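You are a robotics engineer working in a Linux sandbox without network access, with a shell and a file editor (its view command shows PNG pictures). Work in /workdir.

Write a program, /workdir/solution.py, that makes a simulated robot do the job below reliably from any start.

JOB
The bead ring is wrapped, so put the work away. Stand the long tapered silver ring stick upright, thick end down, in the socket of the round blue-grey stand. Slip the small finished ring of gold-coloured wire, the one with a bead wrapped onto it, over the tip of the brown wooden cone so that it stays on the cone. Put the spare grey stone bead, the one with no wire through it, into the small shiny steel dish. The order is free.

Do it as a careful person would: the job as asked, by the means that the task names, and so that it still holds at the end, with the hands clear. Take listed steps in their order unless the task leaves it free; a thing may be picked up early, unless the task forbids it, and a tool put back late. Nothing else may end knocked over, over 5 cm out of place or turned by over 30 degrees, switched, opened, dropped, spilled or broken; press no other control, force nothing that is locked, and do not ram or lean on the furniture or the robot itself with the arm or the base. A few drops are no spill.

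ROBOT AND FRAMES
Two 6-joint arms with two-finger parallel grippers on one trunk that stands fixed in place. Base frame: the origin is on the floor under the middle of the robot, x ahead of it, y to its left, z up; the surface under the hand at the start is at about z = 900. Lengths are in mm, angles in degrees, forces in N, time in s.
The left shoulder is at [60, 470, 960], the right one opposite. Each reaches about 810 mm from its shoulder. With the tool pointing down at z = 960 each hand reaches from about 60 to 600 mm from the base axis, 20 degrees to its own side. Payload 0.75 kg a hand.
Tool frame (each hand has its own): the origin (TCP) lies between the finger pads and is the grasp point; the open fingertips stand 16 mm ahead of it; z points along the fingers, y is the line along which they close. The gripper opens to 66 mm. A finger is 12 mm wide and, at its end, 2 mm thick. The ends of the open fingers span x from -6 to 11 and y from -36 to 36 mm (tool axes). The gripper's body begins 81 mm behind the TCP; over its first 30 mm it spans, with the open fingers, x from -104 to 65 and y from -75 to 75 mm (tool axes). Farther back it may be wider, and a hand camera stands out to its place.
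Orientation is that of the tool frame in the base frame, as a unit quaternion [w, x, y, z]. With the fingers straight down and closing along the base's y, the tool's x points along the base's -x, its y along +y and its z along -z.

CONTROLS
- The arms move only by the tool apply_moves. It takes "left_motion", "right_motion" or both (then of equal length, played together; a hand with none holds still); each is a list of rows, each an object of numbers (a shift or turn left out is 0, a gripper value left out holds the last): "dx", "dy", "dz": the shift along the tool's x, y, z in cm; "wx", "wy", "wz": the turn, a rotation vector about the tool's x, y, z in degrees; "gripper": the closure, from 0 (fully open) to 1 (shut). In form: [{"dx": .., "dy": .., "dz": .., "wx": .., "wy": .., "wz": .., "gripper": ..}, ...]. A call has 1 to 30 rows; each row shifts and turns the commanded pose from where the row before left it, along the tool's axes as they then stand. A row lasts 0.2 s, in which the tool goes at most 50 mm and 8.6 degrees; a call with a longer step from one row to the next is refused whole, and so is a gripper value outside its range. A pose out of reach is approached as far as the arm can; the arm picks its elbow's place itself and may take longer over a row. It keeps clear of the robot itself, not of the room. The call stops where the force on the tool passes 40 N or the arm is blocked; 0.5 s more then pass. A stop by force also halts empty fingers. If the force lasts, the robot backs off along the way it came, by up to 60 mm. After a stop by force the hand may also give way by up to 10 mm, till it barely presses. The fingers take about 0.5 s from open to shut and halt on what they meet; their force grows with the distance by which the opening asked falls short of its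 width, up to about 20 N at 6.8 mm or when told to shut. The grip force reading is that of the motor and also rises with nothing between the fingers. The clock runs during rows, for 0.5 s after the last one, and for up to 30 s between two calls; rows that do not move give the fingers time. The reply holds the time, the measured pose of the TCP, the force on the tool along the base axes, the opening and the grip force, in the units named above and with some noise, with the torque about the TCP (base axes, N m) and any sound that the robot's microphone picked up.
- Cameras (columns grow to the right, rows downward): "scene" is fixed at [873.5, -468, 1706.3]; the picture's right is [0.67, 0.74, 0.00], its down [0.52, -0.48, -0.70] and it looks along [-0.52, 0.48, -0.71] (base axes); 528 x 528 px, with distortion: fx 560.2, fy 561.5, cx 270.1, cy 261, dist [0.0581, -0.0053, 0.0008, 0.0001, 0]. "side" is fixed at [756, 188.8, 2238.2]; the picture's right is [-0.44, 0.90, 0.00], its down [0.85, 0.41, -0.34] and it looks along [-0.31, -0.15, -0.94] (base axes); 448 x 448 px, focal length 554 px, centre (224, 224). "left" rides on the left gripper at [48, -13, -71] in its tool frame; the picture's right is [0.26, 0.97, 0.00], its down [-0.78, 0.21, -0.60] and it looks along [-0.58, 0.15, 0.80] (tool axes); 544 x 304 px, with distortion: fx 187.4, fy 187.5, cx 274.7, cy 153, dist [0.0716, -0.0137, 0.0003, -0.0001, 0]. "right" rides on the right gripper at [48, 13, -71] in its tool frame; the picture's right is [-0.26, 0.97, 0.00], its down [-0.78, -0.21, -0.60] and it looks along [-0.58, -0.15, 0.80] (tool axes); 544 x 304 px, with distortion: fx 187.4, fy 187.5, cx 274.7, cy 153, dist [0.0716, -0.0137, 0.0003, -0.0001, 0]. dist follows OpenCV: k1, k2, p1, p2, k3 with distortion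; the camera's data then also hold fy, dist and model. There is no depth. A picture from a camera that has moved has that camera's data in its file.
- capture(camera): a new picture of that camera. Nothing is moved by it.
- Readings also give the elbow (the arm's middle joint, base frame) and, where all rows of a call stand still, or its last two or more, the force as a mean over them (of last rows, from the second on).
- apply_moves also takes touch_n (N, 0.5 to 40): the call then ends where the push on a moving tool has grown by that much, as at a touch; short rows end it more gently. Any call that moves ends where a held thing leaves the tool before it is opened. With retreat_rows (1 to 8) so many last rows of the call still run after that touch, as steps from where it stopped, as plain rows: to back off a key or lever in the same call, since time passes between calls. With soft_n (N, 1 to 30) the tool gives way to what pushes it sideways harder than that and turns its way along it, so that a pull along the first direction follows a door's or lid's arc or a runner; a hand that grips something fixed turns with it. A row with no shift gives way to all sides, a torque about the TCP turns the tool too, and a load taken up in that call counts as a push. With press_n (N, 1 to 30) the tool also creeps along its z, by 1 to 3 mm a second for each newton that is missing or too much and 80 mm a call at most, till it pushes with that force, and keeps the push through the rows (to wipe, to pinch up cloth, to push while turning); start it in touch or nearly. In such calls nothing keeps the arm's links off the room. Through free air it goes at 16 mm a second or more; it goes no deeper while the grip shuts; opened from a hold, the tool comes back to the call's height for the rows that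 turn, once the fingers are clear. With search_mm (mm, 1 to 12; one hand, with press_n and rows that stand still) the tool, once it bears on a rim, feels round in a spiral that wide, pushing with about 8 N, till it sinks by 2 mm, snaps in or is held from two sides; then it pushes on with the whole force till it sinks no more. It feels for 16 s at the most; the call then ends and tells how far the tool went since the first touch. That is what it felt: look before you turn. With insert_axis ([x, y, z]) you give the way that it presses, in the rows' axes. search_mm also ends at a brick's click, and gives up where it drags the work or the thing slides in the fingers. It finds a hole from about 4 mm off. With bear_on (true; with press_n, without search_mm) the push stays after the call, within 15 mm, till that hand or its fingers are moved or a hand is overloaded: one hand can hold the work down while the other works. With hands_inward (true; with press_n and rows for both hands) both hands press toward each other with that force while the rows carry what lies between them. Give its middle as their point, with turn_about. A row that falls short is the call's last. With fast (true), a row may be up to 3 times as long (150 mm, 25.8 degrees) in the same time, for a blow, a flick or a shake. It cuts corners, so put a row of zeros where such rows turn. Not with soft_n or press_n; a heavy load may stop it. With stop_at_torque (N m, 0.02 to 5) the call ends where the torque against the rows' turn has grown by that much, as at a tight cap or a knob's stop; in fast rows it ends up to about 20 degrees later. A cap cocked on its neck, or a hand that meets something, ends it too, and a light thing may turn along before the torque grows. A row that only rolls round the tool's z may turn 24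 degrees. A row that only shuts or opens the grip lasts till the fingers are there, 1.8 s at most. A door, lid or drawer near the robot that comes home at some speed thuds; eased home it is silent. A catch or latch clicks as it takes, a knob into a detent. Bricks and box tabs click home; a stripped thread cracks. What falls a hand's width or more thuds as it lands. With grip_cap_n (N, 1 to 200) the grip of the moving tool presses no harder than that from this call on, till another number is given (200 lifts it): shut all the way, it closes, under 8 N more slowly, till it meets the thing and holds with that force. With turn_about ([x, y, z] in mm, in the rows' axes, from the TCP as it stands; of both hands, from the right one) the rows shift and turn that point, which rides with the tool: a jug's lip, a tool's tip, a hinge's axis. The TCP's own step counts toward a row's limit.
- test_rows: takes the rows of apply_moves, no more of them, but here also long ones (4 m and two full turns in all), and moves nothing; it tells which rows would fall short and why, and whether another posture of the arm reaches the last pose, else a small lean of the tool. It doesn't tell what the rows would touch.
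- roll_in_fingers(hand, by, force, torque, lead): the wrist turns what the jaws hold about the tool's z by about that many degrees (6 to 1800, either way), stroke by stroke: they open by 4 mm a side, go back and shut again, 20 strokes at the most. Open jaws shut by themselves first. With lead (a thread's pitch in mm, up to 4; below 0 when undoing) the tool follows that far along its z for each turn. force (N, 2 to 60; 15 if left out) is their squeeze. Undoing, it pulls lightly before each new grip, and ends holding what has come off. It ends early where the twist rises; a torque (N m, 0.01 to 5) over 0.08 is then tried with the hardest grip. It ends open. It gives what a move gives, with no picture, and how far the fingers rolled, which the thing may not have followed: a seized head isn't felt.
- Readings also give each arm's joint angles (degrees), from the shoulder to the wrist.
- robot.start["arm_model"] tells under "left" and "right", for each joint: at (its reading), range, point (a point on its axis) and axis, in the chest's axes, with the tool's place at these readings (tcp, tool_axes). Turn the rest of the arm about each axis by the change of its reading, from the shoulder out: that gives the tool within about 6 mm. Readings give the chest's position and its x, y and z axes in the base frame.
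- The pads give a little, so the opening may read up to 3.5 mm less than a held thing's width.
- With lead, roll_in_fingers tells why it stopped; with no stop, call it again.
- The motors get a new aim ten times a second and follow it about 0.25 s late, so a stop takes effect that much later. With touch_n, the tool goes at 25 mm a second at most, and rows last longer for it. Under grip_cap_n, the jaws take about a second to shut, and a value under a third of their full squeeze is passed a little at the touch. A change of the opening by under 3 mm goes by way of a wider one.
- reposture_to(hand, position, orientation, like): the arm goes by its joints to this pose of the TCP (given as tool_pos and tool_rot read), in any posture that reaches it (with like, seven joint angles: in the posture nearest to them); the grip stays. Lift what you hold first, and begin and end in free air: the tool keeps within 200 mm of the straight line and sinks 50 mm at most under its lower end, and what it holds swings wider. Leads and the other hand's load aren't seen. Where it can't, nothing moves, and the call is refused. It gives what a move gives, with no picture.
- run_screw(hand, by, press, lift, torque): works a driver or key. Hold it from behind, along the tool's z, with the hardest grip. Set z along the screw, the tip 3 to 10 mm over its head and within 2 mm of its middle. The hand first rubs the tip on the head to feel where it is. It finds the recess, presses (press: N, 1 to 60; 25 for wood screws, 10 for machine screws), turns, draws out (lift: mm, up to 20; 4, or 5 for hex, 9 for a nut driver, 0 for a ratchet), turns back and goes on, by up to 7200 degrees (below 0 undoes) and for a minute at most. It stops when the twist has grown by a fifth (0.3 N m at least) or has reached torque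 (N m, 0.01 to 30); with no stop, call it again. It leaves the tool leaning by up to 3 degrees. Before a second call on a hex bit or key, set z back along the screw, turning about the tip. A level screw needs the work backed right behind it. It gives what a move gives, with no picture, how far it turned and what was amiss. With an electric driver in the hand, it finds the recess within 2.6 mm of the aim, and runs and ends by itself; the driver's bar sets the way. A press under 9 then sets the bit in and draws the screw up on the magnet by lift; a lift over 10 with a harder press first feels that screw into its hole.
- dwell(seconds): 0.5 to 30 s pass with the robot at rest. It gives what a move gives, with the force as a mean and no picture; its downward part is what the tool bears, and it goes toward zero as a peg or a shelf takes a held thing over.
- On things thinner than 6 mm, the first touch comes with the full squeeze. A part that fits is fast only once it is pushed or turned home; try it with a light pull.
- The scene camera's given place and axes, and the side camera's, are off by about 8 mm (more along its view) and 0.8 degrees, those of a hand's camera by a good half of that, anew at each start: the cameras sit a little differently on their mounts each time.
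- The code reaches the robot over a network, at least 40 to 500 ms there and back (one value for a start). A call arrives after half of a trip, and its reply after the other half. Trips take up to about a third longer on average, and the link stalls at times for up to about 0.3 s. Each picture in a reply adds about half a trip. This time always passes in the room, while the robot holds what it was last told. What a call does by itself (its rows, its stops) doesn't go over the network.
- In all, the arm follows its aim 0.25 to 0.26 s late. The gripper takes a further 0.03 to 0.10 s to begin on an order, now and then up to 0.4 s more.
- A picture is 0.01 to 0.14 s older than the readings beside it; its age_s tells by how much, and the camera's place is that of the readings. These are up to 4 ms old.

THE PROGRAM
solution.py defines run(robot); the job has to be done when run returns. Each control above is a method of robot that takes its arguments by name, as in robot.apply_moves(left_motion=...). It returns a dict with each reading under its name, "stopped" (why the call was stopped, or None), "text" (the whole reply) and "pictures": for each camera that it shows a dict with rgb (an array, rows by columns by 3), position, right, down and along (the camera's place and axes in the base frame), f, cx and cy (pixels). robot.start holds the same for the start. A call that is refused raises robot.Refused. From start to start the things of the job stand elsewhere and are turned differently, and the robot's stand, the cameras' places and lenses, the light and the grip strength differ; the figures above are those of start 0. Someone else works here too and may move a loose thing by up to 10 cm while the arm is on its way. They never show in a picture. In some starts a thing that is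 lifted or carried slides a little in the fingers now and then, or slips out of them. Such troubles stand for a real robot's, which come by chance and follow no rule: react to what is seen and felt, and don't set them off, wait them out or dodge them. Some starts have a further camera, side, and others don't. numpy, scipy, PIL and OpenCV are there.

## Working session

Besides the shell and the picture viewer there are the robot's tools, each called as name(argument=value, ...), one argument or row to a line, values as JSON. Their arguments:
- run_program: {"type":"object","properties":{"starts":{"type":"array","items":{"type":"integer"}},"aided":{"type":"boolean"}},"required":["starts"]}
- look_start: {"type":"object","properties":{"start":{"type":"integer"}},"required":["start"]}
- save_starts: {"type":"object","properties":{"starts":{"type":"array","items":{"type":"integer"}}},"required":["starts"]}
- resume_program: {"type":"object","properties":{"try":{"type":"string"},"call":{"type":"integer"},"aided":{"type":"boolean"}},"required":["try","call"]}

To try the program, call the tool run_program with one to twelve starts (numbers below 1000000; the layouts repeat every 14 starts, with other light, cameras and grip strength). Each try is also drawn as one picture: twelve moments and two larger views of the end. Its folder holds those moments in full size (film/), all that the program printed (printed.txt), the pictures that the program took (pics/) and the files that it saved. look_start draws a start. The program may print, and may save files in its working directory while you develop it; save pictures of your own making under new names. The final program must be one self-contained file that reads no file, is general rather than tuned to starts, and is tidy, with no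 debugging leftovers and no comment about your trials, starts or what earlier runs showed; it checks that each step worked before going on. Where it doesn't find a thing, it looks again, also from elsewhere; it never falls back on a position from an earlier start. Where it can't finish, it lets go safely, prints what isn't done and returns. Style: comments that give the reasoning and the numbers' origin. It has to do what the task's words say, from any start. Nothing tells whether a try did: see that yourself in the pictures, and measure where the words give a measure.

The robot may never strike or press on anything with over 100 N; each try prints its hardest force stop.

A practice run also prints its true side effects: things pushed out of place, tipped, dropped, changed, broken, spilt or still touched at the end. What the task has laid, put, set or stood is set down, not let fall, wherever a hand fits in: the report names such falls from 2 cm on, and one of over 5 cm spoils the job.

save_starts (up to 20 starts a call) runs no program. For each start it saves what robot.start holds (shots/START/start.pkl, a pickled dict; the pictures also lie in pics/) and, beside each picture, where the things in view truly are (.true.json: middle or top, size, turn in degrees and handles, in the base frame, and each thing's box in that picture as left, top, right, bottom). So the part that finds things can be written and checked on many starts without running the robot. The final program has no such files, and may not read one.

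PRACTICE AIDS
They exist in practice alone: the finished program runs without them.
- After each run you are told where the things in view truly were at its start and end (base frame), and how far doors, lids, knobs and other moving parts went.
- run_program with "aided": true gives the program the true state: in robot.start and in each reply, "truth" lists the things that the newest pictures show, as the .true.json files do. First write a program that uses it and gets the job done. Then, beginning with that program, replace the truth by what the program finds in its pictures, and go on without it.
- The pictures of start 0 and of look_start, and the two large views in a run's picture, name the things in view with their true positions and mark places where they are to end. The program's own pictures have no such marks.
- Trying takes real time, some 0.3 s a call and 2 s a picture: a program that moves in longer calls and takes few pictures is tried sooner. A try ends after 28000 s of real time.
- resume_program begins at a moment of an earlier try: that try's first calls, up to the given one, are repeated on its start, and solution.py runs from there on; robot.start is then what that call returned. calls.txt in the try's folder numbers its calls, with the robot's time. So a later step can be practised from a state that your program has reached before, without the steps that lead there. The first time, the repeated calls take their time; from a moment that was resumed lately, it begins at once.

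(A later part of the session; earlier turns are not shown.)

```bash
cd /workdir; sed -n 420,900p solution.py
```

```text
        score = np.zeros_like(grey)
        offset = np.moveaxis(np.mgrid[-75:76, -75:76], 0, -1) * CELL
        for angle in range(0, 180, 4):
            along, side = np.abs(np.moveaxis(offset @ pose(turn=(0, 0, angle))[:2, :2], -1, 0))
            band, beside = (along < 145) & (side < 7), (along < 145) & (np.abs(side - 24) < 7)
            response = cv2.filter2D(grey, -1, np.float32(band / band.sum() - 1.5 * beside / beside.sum()))
            yaw[response > score] = angle
            score = np.maximum(score, response)
        score /= 0.5
    else:
        radius = 27 if name == 'cone' else 43
        like = np.clip(red / 0.1, 0, 1) * shown if name == 'cone' else grey
        score = cv2.filter2D(like, -1, patch(0, radius)) - cv2.filter2D(like, -1, patch(radius + 3, radius + 15))
        score /= 0.7
    peaks = (score > 0.35) & (score == cv2.dilate(score, np.ones((21, 21))))
    found = np.c_[MAP[peaks], yaw[peaks]][np.argsort(-score[peaks])][:6]
    if name == 'stick':  # either end may be the thick one
        found = np.array([(*(place[:2] - (145 - BALANCE) * heading(place[2] + turn)[:2]), place[2] + turn)
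                          for place in found[:2] for turn in (0, 180)])
    return found


# ---------------------------------------------------------------- what is known, and how well

class Belief:
    """A Kalman filter over named blocks of six numbers: the things' poses, the cameras' mounts
    and the errors of the joints' readings. Every picture of a known thing calibrates the arm."""

    def __init__(self):
        self.slots, self.known, self.used = {}, set(), set()
        self.x, self.P = np.zeros(0), np.zeros((0, 0))

    def __contains__(self, name):
        return name in self.known

    def __getitem__(self, name):
        self.used.add(name)
        return self.x[self.slots[name]].copy()

    def blur(self, name, sigma, keep=1.0):
        i = self.slots[name]
        self.x[i] *= keep
        self.P[i] *= keep
        self.P[:, i] *= keep
        self.P[i, i] += np.square(sigma)

    def reset(self, name, sigma, value=0):
        self.known.add(name)
        if name not in self.slots:
            self.slots[name] = len(self.x) + np.arange(6)
            self.x, self.P = np.pad(self.x, (0, 6)), np.pad(self.P, (0, 6))
        self.blur(name, sigma, keep=0)
        self.x[self.slots[name]] = value

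    def slope(self, f):
        """The value of f, which reads this belief, and its derivatives by all the numbers."""
        self.used = set()
        y = f()
        H = np.zeros((len(y), len(self.x)))
        for i in np.concatenate([self.slots[name] for name in self.used]):
            self.x[i] += 0.001
            H[:, i] = (f() - y) / 0.001
            self.x[i] -= 0.001
        return y, H

    def spread(self, seen):
        """Three standard deviations of the pose that seen() gives, in its own axes."""
        back = inv(seen())
        H = self.slope(lambda: numbers(back @ seen()))[1]
        return 3 * np.sqrt(np.abs(np.diag(H @ self.P @ H.T)))

    def fit(self, pic, shape, seen, T):
        """Makes seen(), the believed pose of a shape in the camera, agree with the picture,
        where it was found at T. Changes nothing and is False if that is beyond belief."""
        prior, P, found = self.x.copy(), self.P, len(matches(pic, shape, T, 1.5)[0])
        for reach in (3, 2.5, 2, 1.5):
            X, uv, normal = matches(pic, shape, T, reach)
            if len(X) < 8:
                break
            miss, H = self.slope(lambda: ((pic.pixels(carry(seen(), X)) - uv) * normal).sum(-1))
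            miss += H @ (prior - self.x)
            # Neighbouring points err alike, so an outline counts as 12 points of 0.35 px, and
            # blur and shadow may swell all of it by some 0.6 px.
            weight = full = np.full(len(X), 12 / max(len(X), 12) / 0.35 ** 2)
            for _ in range(4):
                swell = weight / (weight.sum() + 0.6 ** -2)
                A = H.T * weight - np.outer(H.T @ weight, swell)
                gain = inv(np.eye(len(P)) + A @ H @ P)
                pull = -gain @ A @ miss
                left = miss + H @ P @ pull
                weight = full / (1 + ((left - swell @ left) / 0.7) ** 2)  # stray edges count less
            self.x = prior + P @ pull
            T = seen()
        # The squared Mahalanobis distance of at most six freedoms passes 28 once in 10000 times.
        # If the belief has dragged the outline off what was found, it has lost many of its points.
        if len(X) < max(8, 0.75 * found) or pull @ P @ pull > 28:
            self.x = prior
            return False
        self.P = (P @ gain + gain.T @ P) / 2
        return True


# ---------------------------------------------------------------- the arms

class Trouble(Exception):
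    """A step did not work."""


JOINTS = [0, 1, 3, 4, 5, 6]  # the third of the seven readings stands for no joint
# How far each joint trails its command because of friction: half of its dead band.
FRICTION = np.array([0.1, 0.9, 0.42, 0.2, 0.4, 0.45])
# The part of a reading's error that changes with posture and load: a tenth to a third of it.
PLAY = np.array([0.12, 0.2, 0.2, 0.35, 0.35, 0.45])
TIP = np.array([3.0, 0, 16.5])  # the middle of the fingertips' end edges, in the tool frame


def aim(yaw, tilt=0):
    """The tool points down, then leans towards the heading yaw; its camera is on the low side."""
    return pose(turn=(0, 0, yaw)) @ pose(turn=(0, 180 - tilt, 0))


def raised(T, height):
    return pose((0, 0, height)) @ T


def eased(count):
    """Shares of a way that start and end gently, so that the soft joints don't overshoot."""
    t = np.arange(1, count + 1) / count
    t = (t + t * t * (3 - 2 * t)) / 2
    return np.r_[t[:-1], (3 + np.r_[0, t][-2]) / 4, 1]


class Arm:
    """All poses that go in or out are true ones: the readings plus their believed errors."""

    def __init__(self, bench, side):
        self.bench, self.belief, self.side = bench, bench.belief, side
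        start = bench.robot.start
        model = start['arm_model'][side]
        at, point = model['at'], np.array(model['point'])
        self.limits = np.array(model['range'])[JOINTS].T
        self.sense = model['axis'][0][2]  # the left arm mirrors the right one
        self.shoulder = point[1] + np.round(start['chest position'])
        upper = point[3] - point[1]
        self.lengths = norm([upper, point[5] - point[3], model['tcp'] - point[5]], axis=1)
        self.crook = np.degrees(np.arctan2(upper @ heading(self.sense * at[0]), upper[2])) - at[1]
        # The task puts the errors at some mm and 2 to 6 degrees, mostly in the wrist.
        self.belief.reset(side + ' mount', (2.6, 2.8, 5.3, 0.4, 0.4, 0.4))
        self.belief.reset(side + ' offsets', (0.6, 0.6, 0.6, 2.5, 2, 4.5))
        self.belief.reset(side + ' play', 0)
        self.q = np.zeros(6)
        self.read(start)
        self.command, self.sag, self.opening = self.reading, np.zeros(6), 66
        self.taken = None        # the tool's pose when it last took hold of something
        self.calibrated = False  # whether its camera has had a clear view of its fingertips
        self.mount = inv(self.reading) @ Picture(start['pictures'][side]).pose

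    def read(self, reply):
        q = np.array(reply[self.side + '_joint angles'])[JOINTS]
        # The part of the error that comes from play and load is renewed as the arm moves.
        keep = np.exp(-0.02 - np.abs(q - self.q).sum() / 40)
        self.belief.blur(self.side + ' play', PLAY * np.sqrt(1 - keep * keep), keep)
        self.q, self.gap = q, reply[self.side + '_finger_gap']
        w, x, y, z = reply[self.side + '_tool_rot']
        self.reading = pose(reply[self.side + '_tool_pos'], Rotation.from_quat((x, y, z, w)).as_rotvec(True))

    def forward(self, q):
        upper, fore, hand = self.lengths
        return (pose(self.shoulder, (0, 0, self.sense * q[0])) @ pose(turn=(0, q[1] + self.crook, 0))
                @ pose((0, 0, upper), (0, q[2] - self.crook, 0)) @ pose((0, 0, fore), (0, 0, self.sense * q[3]))
                @ pose(turn=(0, q[4], 0)) @ pose((0, 0, hand), (0, 0, self.sense * q[5])))

    def error(self):
        return self.belief[self.side + ' offsets'] + self.belief[self.side + ' play']

    def joints(self, T, margin=4):
        """The readings at which the tool is at T, or None if a joint is less than margin degrees
        from its end. The elbow keeps farther from straight, where the force reading runs wild."""
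        upper, fore, hand = self.lengths
        wrist = T[:3, 3] - hand * T[:3, 2] - self.shoulder
        c = (wrist @ wrist - upper ** 2 - fore ** 2) / (2 * upper * fore)
        if abs(c) > np.cos(np.radians(2.5 * margin)):
            return None
        elbow, yaw = np.degrees([np.arccos(c), np.arctan2(wrist[1], wrist[0])])
        inward = np.arctan2(fore * np.sqrt(1 - c * c), upper + fore * c)
        lean = np.degrees(np.arctan2(norm(wrist[:2]), wrist[2]) - inward)
        W = inv(pose(turn=(0, 0, yaw)) @ pose(turn=(0, lean + elbow, 0))) @ T
        twist = np.degrees(np.arctan(W[1, 2] / (W[0, 2] + 1e-12)))  # of two wrist postures the less twisted
        W = pose(turn=(0, 0, -twist)) @ W
        pitch, roll = np.degrees([np.arctan2(W[0, 2], W[2, 2]), np.arctan2(W[1, 0], W[1, 1])])
        s = self.sense
        q = np.array([s * yaw, lean - self.crook, elbow + self.crook, s * twist, pitch, s * roll]) - self.error()
        return q if (q > self.limits[0] + margin).all() and (q < self.limits[1] - margin).all() else None

    def tool(self):
        return self.forward(self.q + self.error()) @ inv(self.forward(self.q)) @ self.reading

    def camera(self):
        return self.tool() @ self.mount @ frame(self.belief[self.side + ' mount'])

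    def azimuth(self, X):
        return np.degrees(np.arctan2(X[1] - self.shoulder[1], X[0] - self.shoulder[0]))

    def distance(self, X):
        return norm(X[:2] - self.shoulder[:2])

    def send(self, rows, **options):
        for i in range(0, len(rows), 30):
            reply = self.bench.robot.apply_moves(**{self.side + '_motion': rows[i:i + 30]}, **options)
            for arm in self.bench.arms:
                arm.read(reply)
            if reply['stopped'] or 'out of reach' in reply['text']:
                # The next rows count from the measured pose, or from the last one that was in reach.
                self.command = self.reading if reply['stopped'] else self.forward(self.q + self.sag)
                raise Trouble(f"the {self.side} arm stopped: {reply['stopped'] or 'out of reach'}")

    def follow(self, path, free=True, **options):
        """Moves the joints along the path. Each command leads by the joint's friction and sag;
        at the end it goes back to the middle, where nothing creeps. The sag is learnt from
        where a move through free air ends."""
        path = np.array([self.q, *path])
        steps = np.diff(path, axis=0)
        way = np.sign(steps) * (np.abs(path[-1] - path[0]) + np.abs(steps) > 0.12)  # readings step by 0.1
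        lead = self.sag + 0.85 * FRICTION * way
        rows = []
        for q in (path[0] + lead[0], *(path[1:] + lead), *[path[-1] + lead[-1]] * 2, *[path[-1] + self.sag] * 2):
            goal = self.forward(q)
            step = inv(self.command) @ goal
            count = int(max(norm(step[:3, 3]) / 49, norm(turn_of(step)) / 8.5)) + 1  # the rows' limits
            for k in range(count):
                shift, turn = (inv(self.command) @ goal)[:3, 3] / (count - k), turn_of(step) / count
                rows.append(dict(zip(('dx', 'dy', 'dz', 'wx', 'wy', 'wz'), np.r_[shift / 10, turn].tolist())))
                self.command = self.command @ pose(shift, turn)
        rows[0]['gripper'] = 1 - self.opening / 66
        self.send(rows, **options)
        if free:
            self.sag = np.clip(self.sag - 0.6 * np.clip(self.q - path[-1], -1, 1), -2.5, 2.5)

    def line(self, T, step=20, **options):
        """Straight to T, step mm a row."""
        now = self.tool()
        shift, turn = T[:3, 3] - now[:3, 3], turn_of(inv(now) @ T)
        shares = eased(int(max(norm(shift) / step, norm(turn) / 6)) + 1)
        path = [self.joints(pose(t * shift) @ now @ pose(turn=t * turn), 1) for t in shares]
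        if any(q is None for q in path):
            raise Trouble(f'the {self.side} arm cannot go straight there')
        self.follow(path, **options)

    def settle(self, T, within, point=TIP, tries=3):
        """Corrects what a move has left, till that point of the tool is within so many mm of its
        aim. Height matters less, and the shoulder's friction makes it the hardest to set."""
        for _ in range(tries):
            if norm((carry(self.tool(), [point]) - carry(T, [point])) * (1, 1, 0.2)) < within:
                return
            self.line(T)

    def travel(self, T, speed=6):
        """To T by the joints, speed degrees a row, in the lowest arc that clears the things."""
        goal = self.joints(T, 1)
        if goal is None:
            raise Trouble(f'the {self.side} arm cannot reach there')
        if goal[4] * self.q[4] < 0:  # the wrist passes through straight, which it can't do fast
            speed = 4

        def arc(lift):
            count = np.abs(goal - self.q).max() / speed, norm((T - self.tool())[:3, 3]) / (5 * speed)
            t = eased(int(max(count) + 2 * lift / speed) + 2)[:, None]
            return self.q + t * (goal - self.q) + np.minimum(1, 2 - 4 * np.abs(t - 0.5)) * [0, -lift, 0, 0, lift, 0]

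        def room(path):
            return self.bench.room(self, np.array([self.forward(q + self.error()) for q in path]))

        needed = min(15, room([self.q, goal]) - 1)
        path = max((arc(lift) for lift in (0, 3, 6, 10, 15, 22)), key=lambda path: min(room(path), needed))
        if room(path) < min(0, needed - 5):
            raise Trouble(f'the {self.side} arm has no clear way')
        self.follow(path)

    def grip(self, opening, force=200):
        self.opening = min(opening, 66)
        self.send([{'gripper': 1 - self.opening / 66}, {'dx': 0.0}, {'dx': 0.0}], grip_cap_n=force)

    def hull(self):
        """Points on the hand, in the tool frame: fingers and camera as the pictures show them,
        body and wrist as the task gives them."""
        half = (self.opening or self.gap) / 2
        fingers = [(TIP[0] + sx * (5 + 0.34 * back), sy * (half + 2 + 0.25 * back), TIP[2] - back)
                   for back in range(0, 90, 12) for sx in (-1, 0, 1) for sy in (-1, 0, 1)]
        camera = self.mount[:3, 3] + np.mgrid[-22:23:22, -22:23:22, -23:1:23].reshape(3, -1).T @ self.mount[:3, :3].T
        body = np.mgrid[-104:65:8j, -75:75:7j, -111:-81:2j].reshape(3, -1).T
        wrist = np.mgrid[-40:40:3j, -40:40:3j, -230:-130:4j].reshape(3, -1).T
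        return np.vstack([fingers, camera, body, wrist])


# ---------------------------------------------------------------- the bench and what is on it

SHAPES = dict(stand=stand_shape, cone=cone_shape, dish=dish_shape,
              bead=bead_shape, ring=ring_shape, stick=lying_stick_shape)
RESTS = dict(bead=(3, 0), ring=(3.2, -10), stick=(11.3, 1.8))  # height and pitch of a lying thing
POSTS = dict(stand=((45, 12), (22, 60)), cone=((27, 8), (12, 78)), dish=((42, 29),))  # radius, height
SPINE = np.outer(np.linspace(0, 290, 16) - BALANCE, [1, 0, 0])  # points along the stick, thick end first
# How far a thing may sit off in the fingers (standard deviations, as for frame()).
SLACK = dict(bead=(2, 1, 1.5, 3, 8, 8), ring=(1.5, 0.8, 1, 3, 8, 6), stick=(4, 1, 2, 0, 3, 0.7))
PARK = (240, 0, 190)  # from its own shoulder: there a hand is out of the other's way and of the cameras' view


def matched(pic, name, x, y, yaw=0):
    """The pose and score of a thing that rests on the bench near a likely spot."""
    height, pitch = RESTS.get(name, (0, 0))
    # Part of the stick may be hidden, so its line is found first, and then the groove along it.
    spreads = dict(bead=[(3, 3, 0, 0, 0, 90)], ring=[(4, 4, 0, 0, 0, 180)],
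                   stick=[(10, 18, 0, 0, 0, 4), (110, 1.5, 0, 0, 0, 0.5), (5, 4, 0, 0, 0, 2)])
    pivot = STONE * (name == 'ring')  # the ring is spotted by its stone, and may lie all round it
    start = (0, 0, height - pivot * np.sin(np.radians(pitch)), 0, pitch, 0)
    for spread in spreads.get(name, [(14, 14, 15, 3, 3, 0)]):
        level = pose((x, y, TABLE), (0, 0, yaw))
        v, score = search(pic, shifted(SHAPES[name], -pivot), inv(pic.pose) @ level, start, spread)
        x, y, _, _, _, yaw = v = numbers(level @ frame(v) @ pose((-pivot, 0, 0)))
    return v, score


def candidates(pic, name, within=np.inf):
    """Poses, best first, of what looks like the thing no farther than within mm from the camera."""
    found = [matched(pic, name, *spot) for spot in spots(pic, name)
             if norm(pic.pose[:3, 3] - (*spot[:2], TABLE)) < within]
    found = sorted((f for f in found if f[1] > 0.55), key=lambda f: -f[1])
    # The dish's rim and the stand's foot make grey circles of the same size. Only the stand has
    # a dark socket, and a neck that sticks out of the circle.
    if name == 'stand':
        found = [f for f in found if finds(pic, socket_shape, frame(f[0]), (3, 3, 3, 0, 0, 0))[1] > 0.7]
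    if name == 'dish':
        feet = [pic.on_plane(pic.project(v[:3] + (0, 0, 29))[0], TABLE + 10) for v, _ in found]
        found = [f for f, X in zip(found, feet) if matched(pic, 'stand', *X[:2])[1] < min(0.55, f[1] - 0.2)]
    if name == 'bead':  # the ring has just such a stone, but its wire shows too
        found = [f for f in found if matched(pic, 'ring', *f[0][:2])[1] < min(0.62, f[1] - 0.1)]
    return [v for v, _ in found]


def focus(name, T):
    """The x and y at which to look at a thing with the pose T; of the stick, the handle tells the most."""
    return carry(T, [(-70 * (name == 'stick'), 0, 0)])[0, :2]


class Bench:
    def __init__(self, robot):
        self.robot, self.belief = robot, Belief()
        self.holder = {}    # thing: the arm that holds it; its pose then counts from the tool
        self.swept = set()  # the things for which the whole bench has been searched in vain
        self.slid = set()   # the things that have been slid aside
        self.arms = [Arm(self, side) for side in ('left', 'right')]

    def place(self, name):
        T = frame(self.belief[name])
        return self.holder[name].tool() @ T if name in self.holder else T

    def where(self, name):
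        return self.place(name)[:3, 3]

    def other(self, arm):
        return self.arms[arm is self.arms[0]]

    def nearest(self, X):
        return min(self.arms, key=lambda arm: arm.distance(X))

    def worth_a_look(self, name, X):
        """Leaning by 30 degrees, a hand picks a small thing up at most 690 mm from its shoulder."""
        return X[0] > EDGE - 15 and (name not in SMALL or self.nearest(X).distance(X) < 690)

    def apart(self, name, X):
        return norm(self.where(name)[:2] - X[:2]) if name in self.belief else np.inf

    # -- seeing

    def loosen(self, name):
        """Forgets how sure a thing's pose was: it has been moved, or has slid in the fingers."""
        sigma = SLACK[name] if name in self.holder else (30, 30, 0.3, 0, 0, 20 * (name in RESTS))
        self.belief.reset(name, sigma, self.belief[name])

    def lay(self, name, v):
        """Notes that the thing rests on the bench near the pose v."""
        height, pitch = RESTS.get(name, (0, 0))
        self.belief.reset(name, 0, (*v[:2], TABLE + height, 0, pitch, v[5]))
        self.loosen(name)

    def hold(self, name, arm):
        v = numbers(inv(arm.tool()) @ self.place(name))
        self.holder[name], arm.taken = arm, arm.tool()
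        # The jaws centre it, and turn the stick into line with them.
        self.belief.reset(name, 0, (v[0], 0, *v[2:5], 180 * round(v[5] / 180) if name == 'stick' else v[5]))
        self.loosen(name)

    def release(self, name):
        self.belief.reset(name, 0, numbers(self.place(name)))
        del self.holder[name]

    def calibrate(self, pic, arm):
        """A hand's own fingertips fix its camera's place, provided that nothing lies behind them."""
        def seen():
            return inv(arm.camera()) @ arm.tool()

        def shape(eye):
            return fingers_shape(arm.gap)

        v, score = search(pic, shape, seen(), np.zeros(6), self.belief.spread(seen) + 1)
        return score > 0.85 and self.belief.fit(pic, shape, seen, seen() @ frame(v))

    def track(self, pic, arm, name, needed):
        """Looks for a thing where it is expected, and corrects the belief by it. The outline of
        a half hidden thing may catch on a finger's edge, so it is used only if needed."""
        def seen():
            return inv(arm.camera()) @ self.place(name)

        held = name in self.holder
        shape = raised_stick_shape if held and name == 'stick' else SHAPES[name]
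        slide = 2 * np.array(SLACK[name]) if held else 1
        v, score = search(pic, shape, seen(), np.zeros(6), np.minimum(self.belief.spread(seen), 25) + slide)
        T = seen() @ frame(v)
        least = 0.3 if name == 'dish' else 0.45  # bare wood scores below 0 as a rim, and about 0 as an outline
        if score < (least if needed else 0.65):
            return score >= least
        if self.belief.fit(pic, shape, seen, T):
            return True
        if held:
            self.loosen(name)
        else:
            self.lay(name, numbers(arm.camera() @ T))
        return self.belief.fit(pic, shape, seen, T)

    def spot(self, pic, arm, name, near=None):
        """Looks for a thing anywhere in a hand's picture where it would be large enough to tell,
        or only as far from near as somebody may have moved it."""
        pic.pose = arm.camera()
        for v in candidates(pic, name, 320 if name in SMALL else 420):
            if not self.worth_a_look(name, v) or near is not None and norm(v[:2] - near[:2]) > 120:
                continue
            if name == 'dish' and self.apart('stand', v) < 70:
                continue  # that is the stand's foot, its neck hidden by a finger
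            self.lay(name, v)
            self.belief.fit(pic, SHAPES[name], lambda: inv(arm.camera()) @ self.place(name), inv(pic.pose) @ frame(v))
            return True
        return False

    def look(self, arm, *names):
        """Takes a picture with that hand's camera, corrects the belief by it, and returns it
        if it shows all the things named."""
        pic = Picture(self.robot.capture(camera=arm.side)['pictures'][arm.side])
        arm.reading = pic.pose @ inv(arm.mount)  # the arm may have crept since its last reply
        arm.calibrated = arm.calibrated or self.calibrate(pic, arm)
        missing = set(names)
        for name in dict.fromkeys((*POSTS, *names)):
            known, near = name in self.belief, None
            if known and name not in names:  # it may well be hidden
                near = self.where(name)
                middle = carry(inv(arm.camera()), [near])
                if norm(middle) > 420 or not pic.shows(pic.pixels(middle))[0]:
                    continue
            if (known and self.track(pic, arm, name, name in names)
                    or name not in self.holder and self.spot(pic, arm, name, near)):
                missing.discard(name)
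        pic.pose = arm.camera()
        return None if missing else pic

    def hints(self, name, near):
        """Places at which to look for a thing, the likelier ones first."""
        def ordered(places):
            return places if near is None else sorted(places, key=lambda X: norm(X - near[:2]))

        def likely(pictures):
            pics = [Picture(pictures(camera)) for camera in ('scene', 'side') if camera in start]
            if name in SMALL:  # from afar the ring and the bead are just specks
                return ordered([X[:2] for pic in pics for X in spots(pic, name) if self.worth_a_look(name, X)])
            return ordered([focus(name, frame(v)) for pic in pics for v in candidates(pic, name)])

        start = self.robot.start['pictures']
        if name in self.belief:
            near = focus(name, self.place(name))
            yield near
        else:
            yield from likely(start.get)
        for arm in self.arms:
            if arm not in self.holder.values():
```

```bash
cd /workdir; sed -n 900,1493p solution.py
```

```text
            if arm not in self.holder.values():
                self.park(arm)
        yield from likely(lambda camera: self.robot.capture(camera=camera)['pictures'][camera])
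        if name not in self.swept:  # between the fingers, a hand's camera sees a strip 120 mm wide
            yield from ordered([np.array((x, y)) for y in range(-500, 501, 100) for x in range(250, 551, 100)])
            self.swept.add(name)

    def view(self, name, X, arm):
        """Takes a close picture of the place X, and returns it if it shows the thing."""
        def over(tilt, turn):  # 130 mm up, the hand clears all that stands on the bench
            return (pose((*X, TABLE)) @ aim(arm.azimuth(X) + turn, tilt)
                    @ pose((15, 0, -130 / np.cos(np.radians(tilt)) - tilt / 3)))

        choice = self.choose(arm, over, leans(50, (0, 30, -30)))
        if choice is None:
            return None
        self.park(self.other(arm))
        if arm not in self.holder.values():
            arm.opening = 66
        arm.travel(over(*choice))
        return self.look(arm, name)

    def inspect(self, name, arm=None, near=None):
        """Searches for a thing, with the given arm or else the nearer one, and returns a close
        picture of it. What shows off to the side has to stand a second look from straight above,
        unless the dish's rim hangs over it."""
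        tried = []
        for X in self.hints(name, near):
            for _ in range(3 if all(norm(X - Y) > 35 for Y in tried) else 0):
                tried.append(X)
                pic = self.view(name, X, arm or self.nearest(X))
                if not pic:
                    break
                X = focus(name, self.place(name))
                if norm(X - tried[-1]) < 45 or name in SMALL and 30 < self.apart('dish', X) < 50:
                    return pic
            self.belief.known.discard(name)
        raise Trouble(f'the {name} is nowhere to be seen')

    # -- keeping clear

    def clearance(self, X, *skip):
        """The least distance between the points X and the larger things, but for those to skip."""
        X = np.reshape(X, (-1, 3))
        posts = [(self.where(name), radius, TABLE + height) for name in POSTS
                 if name in self.belief and name not in skip for radius, height in POSTS[name]]
        if 'stick' in self.belief and 'stick' not in skip:
            posts += [(P, 14, P[2] + 13) for P in carry(self.place('stick'), SPINE)]
        return min((np.maximum(norm(X[:, :2] - P[:2], axis=1) - radius, X[:, 2] - top).min()
                    for P, radius, top in posts), default=np.inf)

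    def room(self, arm, T, skip=None):
        """The clearance of the hand, with what it holds, at the poses T. Without skip, the thing
        that is being worked on, the bench counts too."""
        X, held = arm.hull(), [name for name in self.holder if self.holder[name] is arm]
        if 'stick' in held:
            X = np.vstack([X, *(carry(frame(self.belief['stick']), SPINE + side) for side in
                                ((0, 12, 0), (0, -12, 0), (0, 0, 12), (0, 0, -12)))])
        X = carry(T, X)
        return min(self.clearance(X, skip, *held), np.inf if skip else X[..., 2].min() - TABLE)

    def choose(self, arm, target, choices, heights=(0,), skip=None):
        """Of the choices (cost, arguments), the arguments of the cheapest target (a pose or several)
        that the arm reaches at all these heights; each mm short of 15 mm of room costs 2.
        None if none will do."""
        best, lowest = None, np.inf
        for cost, arguments in sorted(choices):
            if cost >= lowest:
                break
            T = np.reshape([raised(target(*arguments), height) for height in heights], (-1, 4, 4))
            if all(arm.joints(one, 11) is not None for one in T[::-1]):
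                room = self.room(arm, T, skip)
                cost += 2 * max(15 - room, 0)
                if room > 0 and cost < lowest:
                    best, lowest = arguments, cost
        return best

    def parked(self, arm):
        return norm(arm.tool()[:3, 3] - arm.shoulder - PARK) < 40

    def park(self, arm):
        if not self.parked(arm):
            arm.travel(pose(arm.shoulder + PARK) @ aim(0), speed=8)

    def approach(self, arm, name, target, choices, height):
        """Brings the tool to that height over the best target, which depends on where the named
        thing is, till a look from there agrees. Returns that target, still as a function."""
        self.park(self.other(arm))
        for _ in range(6):
            choice = self.choose(arm, target, choices, (0, height), name)
            if choice is None:
                raise Trouble(f'the {arm.side} arm cannot get at the {name}')
            before = target(*choice)
            arm.travel(raised(before, height))
            if not self.look(arm, name):
                self.inspect(name, arm)
                continue
            change = inv(before) @ target(*choice)
            if norm(change[:3, 3]) < 8 and norm(turn_of(change)) < 12:
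                return lambda: target(*choice)
        raise Trouble(f'the {name} does not stay in one place')


def leans(most, turns, back=False):
    """Choices (cost, (tilt, turn)): upright and unturned is best."""
    return [(abs(tilt) / 5 + abs(turn) / 30, (tilt, turn))
            for tilt in range(-most if back else 0, most + 1, 5) for turn in turns]


# ---------------------------------------------------------------- taking and letting go

# Openings at which a thing is held: its widths, less the 3.5 mm that the pads may give.
WIDTHS = dict(bead=(1.2, 16), ring=(15, 24), stick=(14, 27))
OPENINGS = dict(bead=32, ring=36, stick=50)  # before the grip: 7 to 12 mm to spare on either side
FORCES = dict(bead=6, ring=10, stick=200)    # squeezed harder, the round bead flips over


def holds(arm, name):
    return WIDTHS[name][0] < arm.gap < WIDTHS[name][1]


def check_hold(arm, name):
    if not holds(arm, name):
        raise Trouble(f'the {name} is not in the fingers')


def gets_at(bench, arm, name, target, choices):
    arm.opening = OPENINGS[name]
    return bench.choose(arm, target, choices, (0, 35), name) is not None


def fetch(bench, name, goal, target, choices):
    """Finds a lying thing. Returns the arm that reaches both it and its goal best, unless only the
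    other one gets at the target. A hand may lean more to put a thing down, which gains 50 mm."""
    if goal not in bench.belief:
        bench.inspect(goal)
    X = bench.where(goal)
    bench.inspect(name, near=X)
    for arm in sorted(bench.arms, key=lambda arm: max(arm.distance(bench.where(name)), arm.distance(X) - 50)):
        if gets_at(bench, arm, name, target, choices):
            return arm
    return bench.nearest(bench.where(name))


def make_room(bench, arm, name):
    """Slides what a small thing has come to lie against 30 mm away from it; only once, as nothing
    may end 5 cm out of place. The fingers push from inside the dish, or from beside a neck."""
    gaps = {post: bench.apart(post, bench.where(name)) - POSTS[post][0][0] for post in POSTS if post not in bench.slid}
    if min(gaps.values(), default=np.inf) > 30:
        return
    post = min(gaps, key=gaps.get)
    x, y, _ = bench.where(post) - bench.where(name)
    yaw = np.degrees(np.arctan2(y, x))
    # The opening, the fingertips' height, and how far they go before they touch.
    arm.opening, height, slack = dict(dish=(0, 12, 29), cone=(42, 15, 9), stand=(58, 21, 8))[post]

    def astride(tilt, turn):
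        return raised(pose(bench.where(post)), height) @ aim(yaw + 90 + turn, tilt) @ pose(-TIP)

    start = bench.approach(arm, post, astride, leans(20, (0, 180), True), 75)()
    arm.line(start, step=8)
    bench.slid.add(post)
    arm.line(pose((30 + slack) * heading(yaw)) @ start, step=4, free=False)
    arm.line(raised(pose(30 * heading(yaw)) @ start, 75), step=8)
    bench.belief.reset(post, (5, 5, 0.3, 0, 0, 0), bench.belief[post] + np.r_[30 * heading(yaw), 0, 0, 0])
    bench.inspect(name, arm)


def grasp(bench, arm, name, target, choices):
    """Closes the fingers on a lying thing, once a look shows it between them."""
    if name in SMALL and not gets_at(bench, arm, name, target, choices):
        make_room(bench, arm, name)
    arm.opening = OPENINGS[name]
    goal = bench.approach(arm, name, target, choices, 35)
    for beyond in (4, 6, 8, 8):
        arm.line(raised(goal(), 14))
        arm.settle(raised(goal(), 14), 1.5)
        # The small things are held by the very tips, so the bench itself sets their height.
        arm.line(raised(goal(), 0 if name == 'stick' else -beyond), step=5, free=False)
        arm.follow([arm.q], free=False)
        seen = bench.look(arm, name)
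        off = np.r_[(inv(arm.tool()) @ goal())[:2, 3], (arm.tool() - goal())[2, 3]]
        if not seen or norm(off) > 15:
            raise Trouble(f'the {name} has moved')
        if (np.abs(off) < ((5, 3.5, 6) if name == 'stick' else (2, 3.5, 3))).all():
            break
        arm.line(raised(arm.tool(), 14))
    else:
        raise Trouble(f'the fingers do not come to the {name}')
    arm.grip(0, FORCES[name])
    bench.hold(name, arm)
    check_hold(arm, name)


def lift(arm, name, height):
    arm.line(raised(arm.tool(), height), step=10)
    check_hold(arm, name)


def let_go(bench, arm, name, extra, rise):
    """Opens the fingers by so much more than the thing needs, and lifts them off it."""
    check_hold(arm, name)
    bench.release(name)
    arm.grip(arm.gap + extra)
    arm.line(raised(arm.tool(), rise))


def confirm(bench, arm, goal, within, *names):
    """Looks once more, since a thing may be moved, or slide in the fingers, at any time."""
    if not bench.look(arm, *names):
        raise Trouble(f'the {" or the ".join(names)} is out of sight')
    if norm((goal() - arm.tool())[:2, 3]) > within:
        raise Trouble(f'the hand is not over the {names[0]}')


def pinch(x, y, yaw, tilt):
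    """The fingertips stand on the bench. Leaning, their 10 mm wide ends touch it with one corner,
    and take the flat thing nearer to that. Near the bench's edge the outer side is tipped up, so
    that no finger hooks on to the edge."""
    aside = np.clip(tilt / 8, -4, 4)
    height = (5 - abs(aside)) * abs(np.sin(np.radians(tilt)))
    return pose((x, y, TABLE + height), (0, 2.5 * (x < EDGE + 35), 0)) @ aim(yaw, tilt) @ pose(-TIP - (aside, 0, 0))


# ---------------------------------------------------------------- the bead

def take_bead(bench):
    def across(tilt, turn):
        x, y, _, _, _, yaw = bench.belief['bead']
        return pinch(x, y, yaw + turn, tilt)

    choices = [(cost, (tilt, turn + half)) for half in (0, 180)
               for cost, (tilt, turn) in leans(30, (0, 25, -25, 90), True)]
    arm = fetch(bench, 'bead', 'dish', across, choices)
    grasp(bench, arm, 'bead', across, choices)
    lift(arm, 'bead', 25)
    return True


def put_bead(bench, arm):
    def inside(tilt, turn):
        """The fingertips are 4 mm over the dish's floor, which is 4 mm thick."""
        X = bench.where('dish')
        return raised(pose(X), 8) @ aim(arm.azimuth(X) + turn, tilt) @ pose(-TIP)

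    goal = bench.approach(arm, 'dish', inside, leans(30, range(-90, 91, 30)), 45)
    arm.line(goal(), step=8, free=False)
    confirm(bench, arm, goal, 12, 'dish')
    let_go(bench, arm, 'bead', 14, 45)


def bead_in_dish(bench):
    pic = bench.inspect('dish')
    floor = raised(pose(bench.where('dish')), 7)
    # The edge of the bare floor fits half of the bead's outline, so clearly more than half must match.
    return finds(pic, lambda eye: bead_shape(eye, shade_edge), floor, (22, 22, 0, 0, 0, 90))[1] > 0.62


# ---------------------------------------------------------------- the ring

def lay_flat(bench):
    """A fallen ring may stand on its stone, where it shows as a mere speck. A fingertip then
    strokes over it at half its height, from another side each time, till it lies flat."""
    def stroke(tilt, turn, way):
        tool = aim(arm.azimuth(X) + turn, tilt) @ pose(-TIP)
        return [raised(pose(X + along * heading(way)), 13) @ tool for along in (-25, 20)]

    X = np.r_[bench.where('ring')[:2], TABLE]
    for way in (0, 90, 45):
        arm, specks = bench.nearest(X), []
        for shift in ((0, 0), (-50, 0), (0, 50), (0, -50), (50, 0)):
            if bench.view('ring', X[:2] + shift, arm):
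                return
            specks += [np.r_[spot[:2], TABLE] for spot in spots(bench.look(arm), 'ring')]
        # Only what lies on the bench keeps its place from one picture to the next.
        specks = [S for S in specks if norm(S - X) < 130 and bench.clearance(S) > 10]
        alike = max(([T for T in specks if norm(S - T) < 8] for S in specks), key=len, default=[])
        if len(alike) < 2:
            return
        X, arm.opening = np.mean(alike, axis=0), 4
        choices = [(cost, (*lean, way + half)) for cost, lean in leans(30, (0, 45, -45)) for half in (0, 180)]
        choice = bench.choose(arm, stroke, choices, (0, 35), 'ring')
        if choice is not None:
            start, end = stroke(*choice)
            arm.travel(raised(start, 35))
            for T in (start, end, raised(end, 35)):
                arm.line(T, step=6, free=False)


def take_ring(bench):
    def across(tilt, turn):
        """The fingers take the loop from both sides, which leaves its hole free. They shut
        alongside the wire's tail, which sticks out sideways from the stone, and 1 mm shy of it."""
        x, y, _ = carry(bench.place('ring'), [(-1, 0, 0)])[0]
        return pinch(x, y, bench.belief['ring'][5] + 180 + turn, tilt)

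    if 'ring' in bench.belief:
        lay_flat(bench)
    choices = leans(30, (0, 180), True)
    arm = fetch(bench, 'ring', 'cone', across, choices)
    grasp(bench, arm, 'ring', across, choices)
    lift(arm, 'ring', 25)
    bench.look(arm, 'ring')
    return True


def put_ring(bench, arm):
    def around(tilt, turn):
        """The loop is 26 mm below the cone's tip, and 10 mm over where the cone fills it."""
        X, loop = bench.where('cone'), bench.belief['ring'][:3]
        return raised(pose(X), 52) @ aim(arm.azimuth(X) + turn, tilt) @ pose(-loop)

    goal = bench.approach(arm, 'cone', around, leans(50, range(-90, 91, 30)), 50)
    arm.line(raised(goal(), 34))
    arm.settle(raised(goal(), 34), 1.2)
    confirm(bench, arm, goal, 10, 'cone', 'ring')
    arm.settle(raised(goal(), 34), 1.2)
    arm.line(goal(), step=5, free=False)
    confirm(bench, arm, goal, 7, 'cone')
    let_go(bench, arm, 'ring', 16, 45)


def ring_on_cone(bench):
    hanging = shifted(lambda eye: [(*stone((3, 7.5, 5.5), eye), grey_edge, 0)], STONE - 1)

    def wire(eye):
        X, tangent = circle(LOOP, 0, 36, eye)
        front = unit(X[:, :2]) @ unit(eye[:2]) > 0.3
        return [(X[front], tangent[front], bright_line, 0.7)]

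    def shows(pic):
        """The cone hides either the stone or the wire's free side, so their scores are added.
        On a bare cone each comes to no more than the 0.15 or so of chance edges."""
        cone = pose(bench.where('cone'))
        return pic and (finds(pic, hanging, raised(cone, 38), (1.5, 1.5, 6, 0, 0, 180))[1]
                        + finds(pic, wire, raised(cone, 42), (1.5, 1.5, 8, 10, 10, 0))[1]) > 0.4

    if shows(bench.inspect('cone')):
        return True
    X = bench.where('cone')[:2]
    return bool(shows(bench.view('cone', X, bench.other(bench.nearest(X)))))


# ---------------------------------------------------------------- the stick

# The socket is only 2 mm wider than the stick, which is no more than the arm's own error. Leaning
# by 16 degrees, the stick dips the low edge of its end into the mouth with 5 mm to spare.
LEAN = 16


def across_stick(T, along=0, tilt=0, turn=0):
    """A grip on the stick at the pose T, with its axis 6.5 mm up between the fingers.
    Unturned, the thick end is on the camera's side, which goes down as the hand leans."""
    return pose(carry(T, [(along, 0, 0)])[0]) @ aim(numbers(T)[5] + turn, tilt) @ pose((0, 0, 6.5) - TIP)


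def draw_near(bench, arm):
    """Draws the stick over the bench to where the hand reaches its balance point from above."""
    choices = [(cost + turn / 30 + (along + 75) / 30, (along, tilt, turn))
               for cost, (tilt, _) in leans(40, (0,), True) for turn in (0, 180) for along in (-75, 0, 70)]
    grasp(bench, arm, 'stick', lambda *grip: across_stick(bench.place('stick'), *grip), choices)
    lying, start = bench.place('stick'), raised(arm.tool(), 8)

    def move(length, angle, turn):
        shift = length * heading(numbers(lying)[5] + angle)
        return pose(start[:3, 3] + shift, (0, 0, turn)) @ pose(-start[:3, 3])

    def way(length, angle, turn):
        """The hand's poses on the way, and then its grip, with 20 mm of reach to spare."""
        grip = raised(across_stick(move(length, angle, turn) @ lying), 60)
        return [*(move(t * length, angle, t * turn) @ start for t in np.linspace(0.2, 1, 5)),
                pose(20 * heading(arm.azimuth(grip[:3, 3]))) @ grip]

    # Lengthwise is best, as the stick then sweeps the least of the bench. It ends 15 mm or more
    # from the near edge, which is 55 mm more than on_bench() asks.
    choices = [(length * (1 + 2 * abs(heading(angle)[1])) / 10 + abs(turn) / 2, (length, angle, turn))
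               for length in range(0, 320, 15) for angle in range(0, 360, 15) for turn in range(-90, 91, 30)
               if on_bench(carry(move(length, angle, turn) @ lying, SPINE) - (55, 0, 0)).all()]
    choice = bench.choose(arm, way, choices, skip='stick')
    if choice is None:
        raise Trouble('there is no room to draw the stick near')
    arm.line(start, step=5)
    arm.line(move(*choice) @ start, step=15)
    arm.line(move(*choice) @ raised(start, -8), step=4, free=False)
    let_go(bench, arm, 'stick', 28, 35)
    bench.lay('stick', bench.belief['stick'])


def take_stick(bench):
    def balanced():
        """Held there, the heavy stick doesn't swing round in the fingers."""
        return across_stick(bench.place('stick'))

    bench.inspect('stand')
    choices = [(0, ())]
    arm = fetch(bench, 'stick', 'stand', balanced, choices)
    if bench.choose(arm, balanced, choices, (0, 60), 'stick') is None:
        draw_near(bench, arm)
        bench.look(arm, 'stick')
    grasp(bench, arm, 'stick', balanced, choices)
    lift(arm, 'stick', 50)
    return True


def watch(bench, eyes, yaw):
    """Brings a hand's camera to look at the socket from the side, along about that heading."""
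    def view(tilt, turn, back):
        return raised(pose(bench.where('stand') - back * heading(yaw + turn)), 150) @ aim(yaw + turn, tilt)

    choices = [(abs(tilt - 40) / 5 + abs(turn) / 5 + (back - 105) / 10, (tilt, turn, back))
               for tilt in range(25, 56, 5) for turn in range(-40, 41, 10) for back in (105, 135)]
    choice = bench.choose(eyes, view, choices)
    if choice is None:
        raise Trouble('there is no place from which to watch the stand')
    eyes.opening = 66
    eyes.travel(view(*choice))
    return True


def put_stick(bench, arm):
    """The holding hand's camera can't see the socket, so the other hand watches."""
    eyes, outward = bench.other(arm), np.sign(arm.shoulder[1])

    def over(turn, lean, aside, height):
        """The hand is level and the stick leans away from the watcher. Its thick end is that
        high over the mouth, and that far aside of it the way it leans."""
        X, held, up = bench.where('stand'), frame(bench.belief['stick']), (0, 0, 1)
        level, side = aim(arm.azimuth(X) + turn, 90), outward * heading(arm.azimuth(X) + turn + 90)
        askew = np.cross((level @ held)[:3, 0], up) + 1e-9
        plumb = pose(turn=np.degrees(np.arcsin(norm(askew))) * unit(askew)) @ level
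        return pose(X + aside * side + (0, 0, RIM + height), lean * np.cross(up, side)) @ plumb @ pose(-end(held))

    def end(T):
        return carry(T, SPINE)[0]

    def offset():
        """From the middle of the mouth to the thick end, after a new look at both."""
        before = bench.where('stand')
        check_hold(arm, 'stick')
        if not bench.look(eyes, 'stand', 'stick'):
            eyes.line(eyes.tool() @ pose((0, 0, -50)))
            raise Trouble('the stand or the stick is out of sight')
        if norm(bench.where('stand') - before) > 20:
            raise Trouble('the stand has moved')
        return end(bench.place('stick')) - bench.where('stand') - (0, 0, RIM)

    def push(lean, aside, height):
        arm.line(over(turn, lean, aside, height), step=3, free=False)
        # The stand is loose and gives way, and the stick may turn and slide in the fingers.
        bench.belief.blur('stand', (2, 2, 0, 0, 0, 0))
        bench.belief.blur('stick', (1.5, 0, 0.5, 0, 1.5, 0))

    def check_depth(least):
        x, y, z = offset()
        if -z < least or np.hypot(x, y) > 7:
            raise Trouble('the stick has not gone into the socket')

    choice = bench.choose(arm, lambda turn: [over(turn, LEAN, 0, 35), over(turn, 0, 0, FLOOR - RIM)],
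                          [(abs(turn) / 10, (turn,)) for turn in range(-40, 41, 10)], skip='stand')
    if choice is None:
        raise Trouble('the stand is out of reach')
    turn = choice[0]
    yaw = arm.azimuth(bench.where('stand')) + turn
    bench.park(eyes)
    arm.travel(over(turn, LEAN, -3.5, 35), speed=4)
    for apart in (155, 110):  # two lines of sight fix the depth too
        watch(bench, eyes, yaw + outward * apart)
        offset()
    for height in (12, 4, 4, 4, 4):
        arm.line(over(turn, LEAN, -3.5, height), step=8)
        arm.settle(over(turn, LEAN, -3.5, height), 0.8, end(frame(bench.belief['stick'])))
        miss = offset() + 3.5 * outward * heading(yaw + 90)
        if height == 4 and abs(miss @ heading(yaw)) < 1.2 and abs(miss @ heading(yaw + 90)) < 2.5:
            break
    # The low edge goes in and against the far wall, which centres it; then the high edge follows.
    # The heights asked lie some 3 mm too deep, since the joints' friction holds the hand back.
    for aside, height in ((-3.5, -3), (3, -4), (3, -8), (1, -12)):
        push(LEAN, aside, height)
    check_depth(3)
    push(0, 0, -22)
    check_depth(12)
    for beyond in (4, 10, 16):
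        push(0, 0, FLOOR - RIM - beyond)
        if offset()[2] < FLOOR - RIM + 5:
            break
    else:
        raise Trouble('the stick does not reach the floor of the socket')
    arm.follow([arm.q], free=False)
    bench.release('stick')
    arm.grip(66)
    arm.line(arm.tool() @ pose((0, 0, -70)), step=12)


def stick_stands(bench):
    """Looks from the side, first with the hand that watched: it points the more downward."""
    if 'stand' not in bench.belief:
        return False
    verdict = None
    for eyes in sorted(bench.arms, key=lambda arm: arm.tool()[2, 2]):
        bench.park(bench.other(eyes))
        pic = attempt(bench, watch, eyes, eyes.azimuth(bench.where('stand'))) and bench.look(eyes, 'stand')
        upright = frame((*bench.where('stand')[:2], TABLE + FLOOR + BALANCE, 0, -90, 0))
        if pic:  # what lies behind an empty stand doesn't make half of a long straight outline
            verdict = finds(pic, raised_stick_shape, upright, (10, 1.5, 1.5, 0, 1, 1))[1] > 0.5
        if verdict:
            break
    return verdict


# ---------------------------------------------------------------- the whole job

def recover(bench):
    """Gets the hands away from what they were at. A thing no longer felt has fallen."""
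    for name, arm in list(bench.holder.items()):
        arm.follow([arm.q], free=False)  # gives the fingers time to shut
        bench.loosen(name)
        if not holds(arm, name):
            bench.release(name)
    for arm in bench.arms:
        T = arm.tool()
        if arm in bench.holder.values():
            arm.line(raised(T, np.clip(TABLE + 180 - T[2, 3], 0, 60)), step=10)
        elif not bench.parked(arm):
            arm.line(T @ pose((0, 0, -50)))


def put_back(bench, name):
    """Lays a held thing down as it lay: the stick where it was taken from, a small thing on a free
    spot between the shoulders, so that the other hand can carry on if this one falls short."""
    def moved(x, y, turn):
        return pose((x, y, 0), (0, 0, turn)) @ pose(arm.taken[:3, 3] * (-1, -1, 0)) @ arm.taken

    arm = bench.holder[name]
    choices = [(abs(y) / 4 + x / 10 - min(bench.clearance((x, y, TABLE)), 70) + abs(turn) / 30, (x, y, turn))
               for x in range(280, 441, 40) for y in range(-120, 121, 30) for turn in range(-90, 91, 45)]
    choice = name in SMALL and bench.choose(arm, moved, choices, (0, 40), name)
    T = moved(*choice) if choice else arm.taken
    bench.park(bench.other(arm))
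    arm.travel(raised(T, 40), speed=4)
    arm.line(T, step=5, free=False)
    let_go(bench, arm, name, 20, 40)


def attempt(bench, step, *arguments):
    """The step's result, or None if it went wrong."""
    try:
        return step(bench, *arguments)
    except (Trouble, bench.robot.Refused) as why:
        print('Trouble:', why)
        if step is not recover:
            attempt(bench, recover)


def survey(bench):
    """Finds all that stands in the way. Both hands look at the stand, which ties their readings
    together for the work that they share there."""
    left, right = bench.arms
    for name, arm in (('cone', None), ('stand', left), ('stand', right), ('stick', None), ('dish', None)):
        attempt(bench, Bench.inspect, name, arm)


def work(bench, name, take, put, done):
    """Puts one thing away. True once a look has shown it in its place; None if none can tell."""
    for again in range(5):
        if again and name not in bench.holder:  # something isn't where it was thought to be
            if name in bench.belief:
                bench.lay(name, bench.belief[name])
            survey(bench)
        if name in bench.holder or attempt(bench, take):
            for _ in range(3):
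                if name in bench.holder:
                    attempt(bench, put, bench.holder[name])
        if name in bench.holder:
            attempt(bench, put_back, name)
            continue
        # Unless a look shows that it is not there, the hands must not go searching over its place.
        verdicts = (attempt(bench, done) for _ in range(3))
        verdict = next((verdict for verdict in verdicts if verdict is not None), None)
        if verdict is None or verdict:
            return verdict
    return False


def run(robot):
    bench = Bench(robot)
    survey(bench)
    # The stick comes last, since standing it is 30 cm tall and in the way of the arms.
    for job, *steps in (('the bead into the dish', 'bead', take_bead, put_bead, bead_in_dish),
                        ('the ring on to the cone', 'ring', take_ring, put_ring, ring_on_cone),
                        ('the stick into its socket', 'stick', take_stick, put_stick, stick_stands)):
        if bench.holder or not work(bench, *steps):
            print('Not done, or not seen to be:', job)
    for arm in bench.arms:
        attempt(bench, Bench.park, arm)
```

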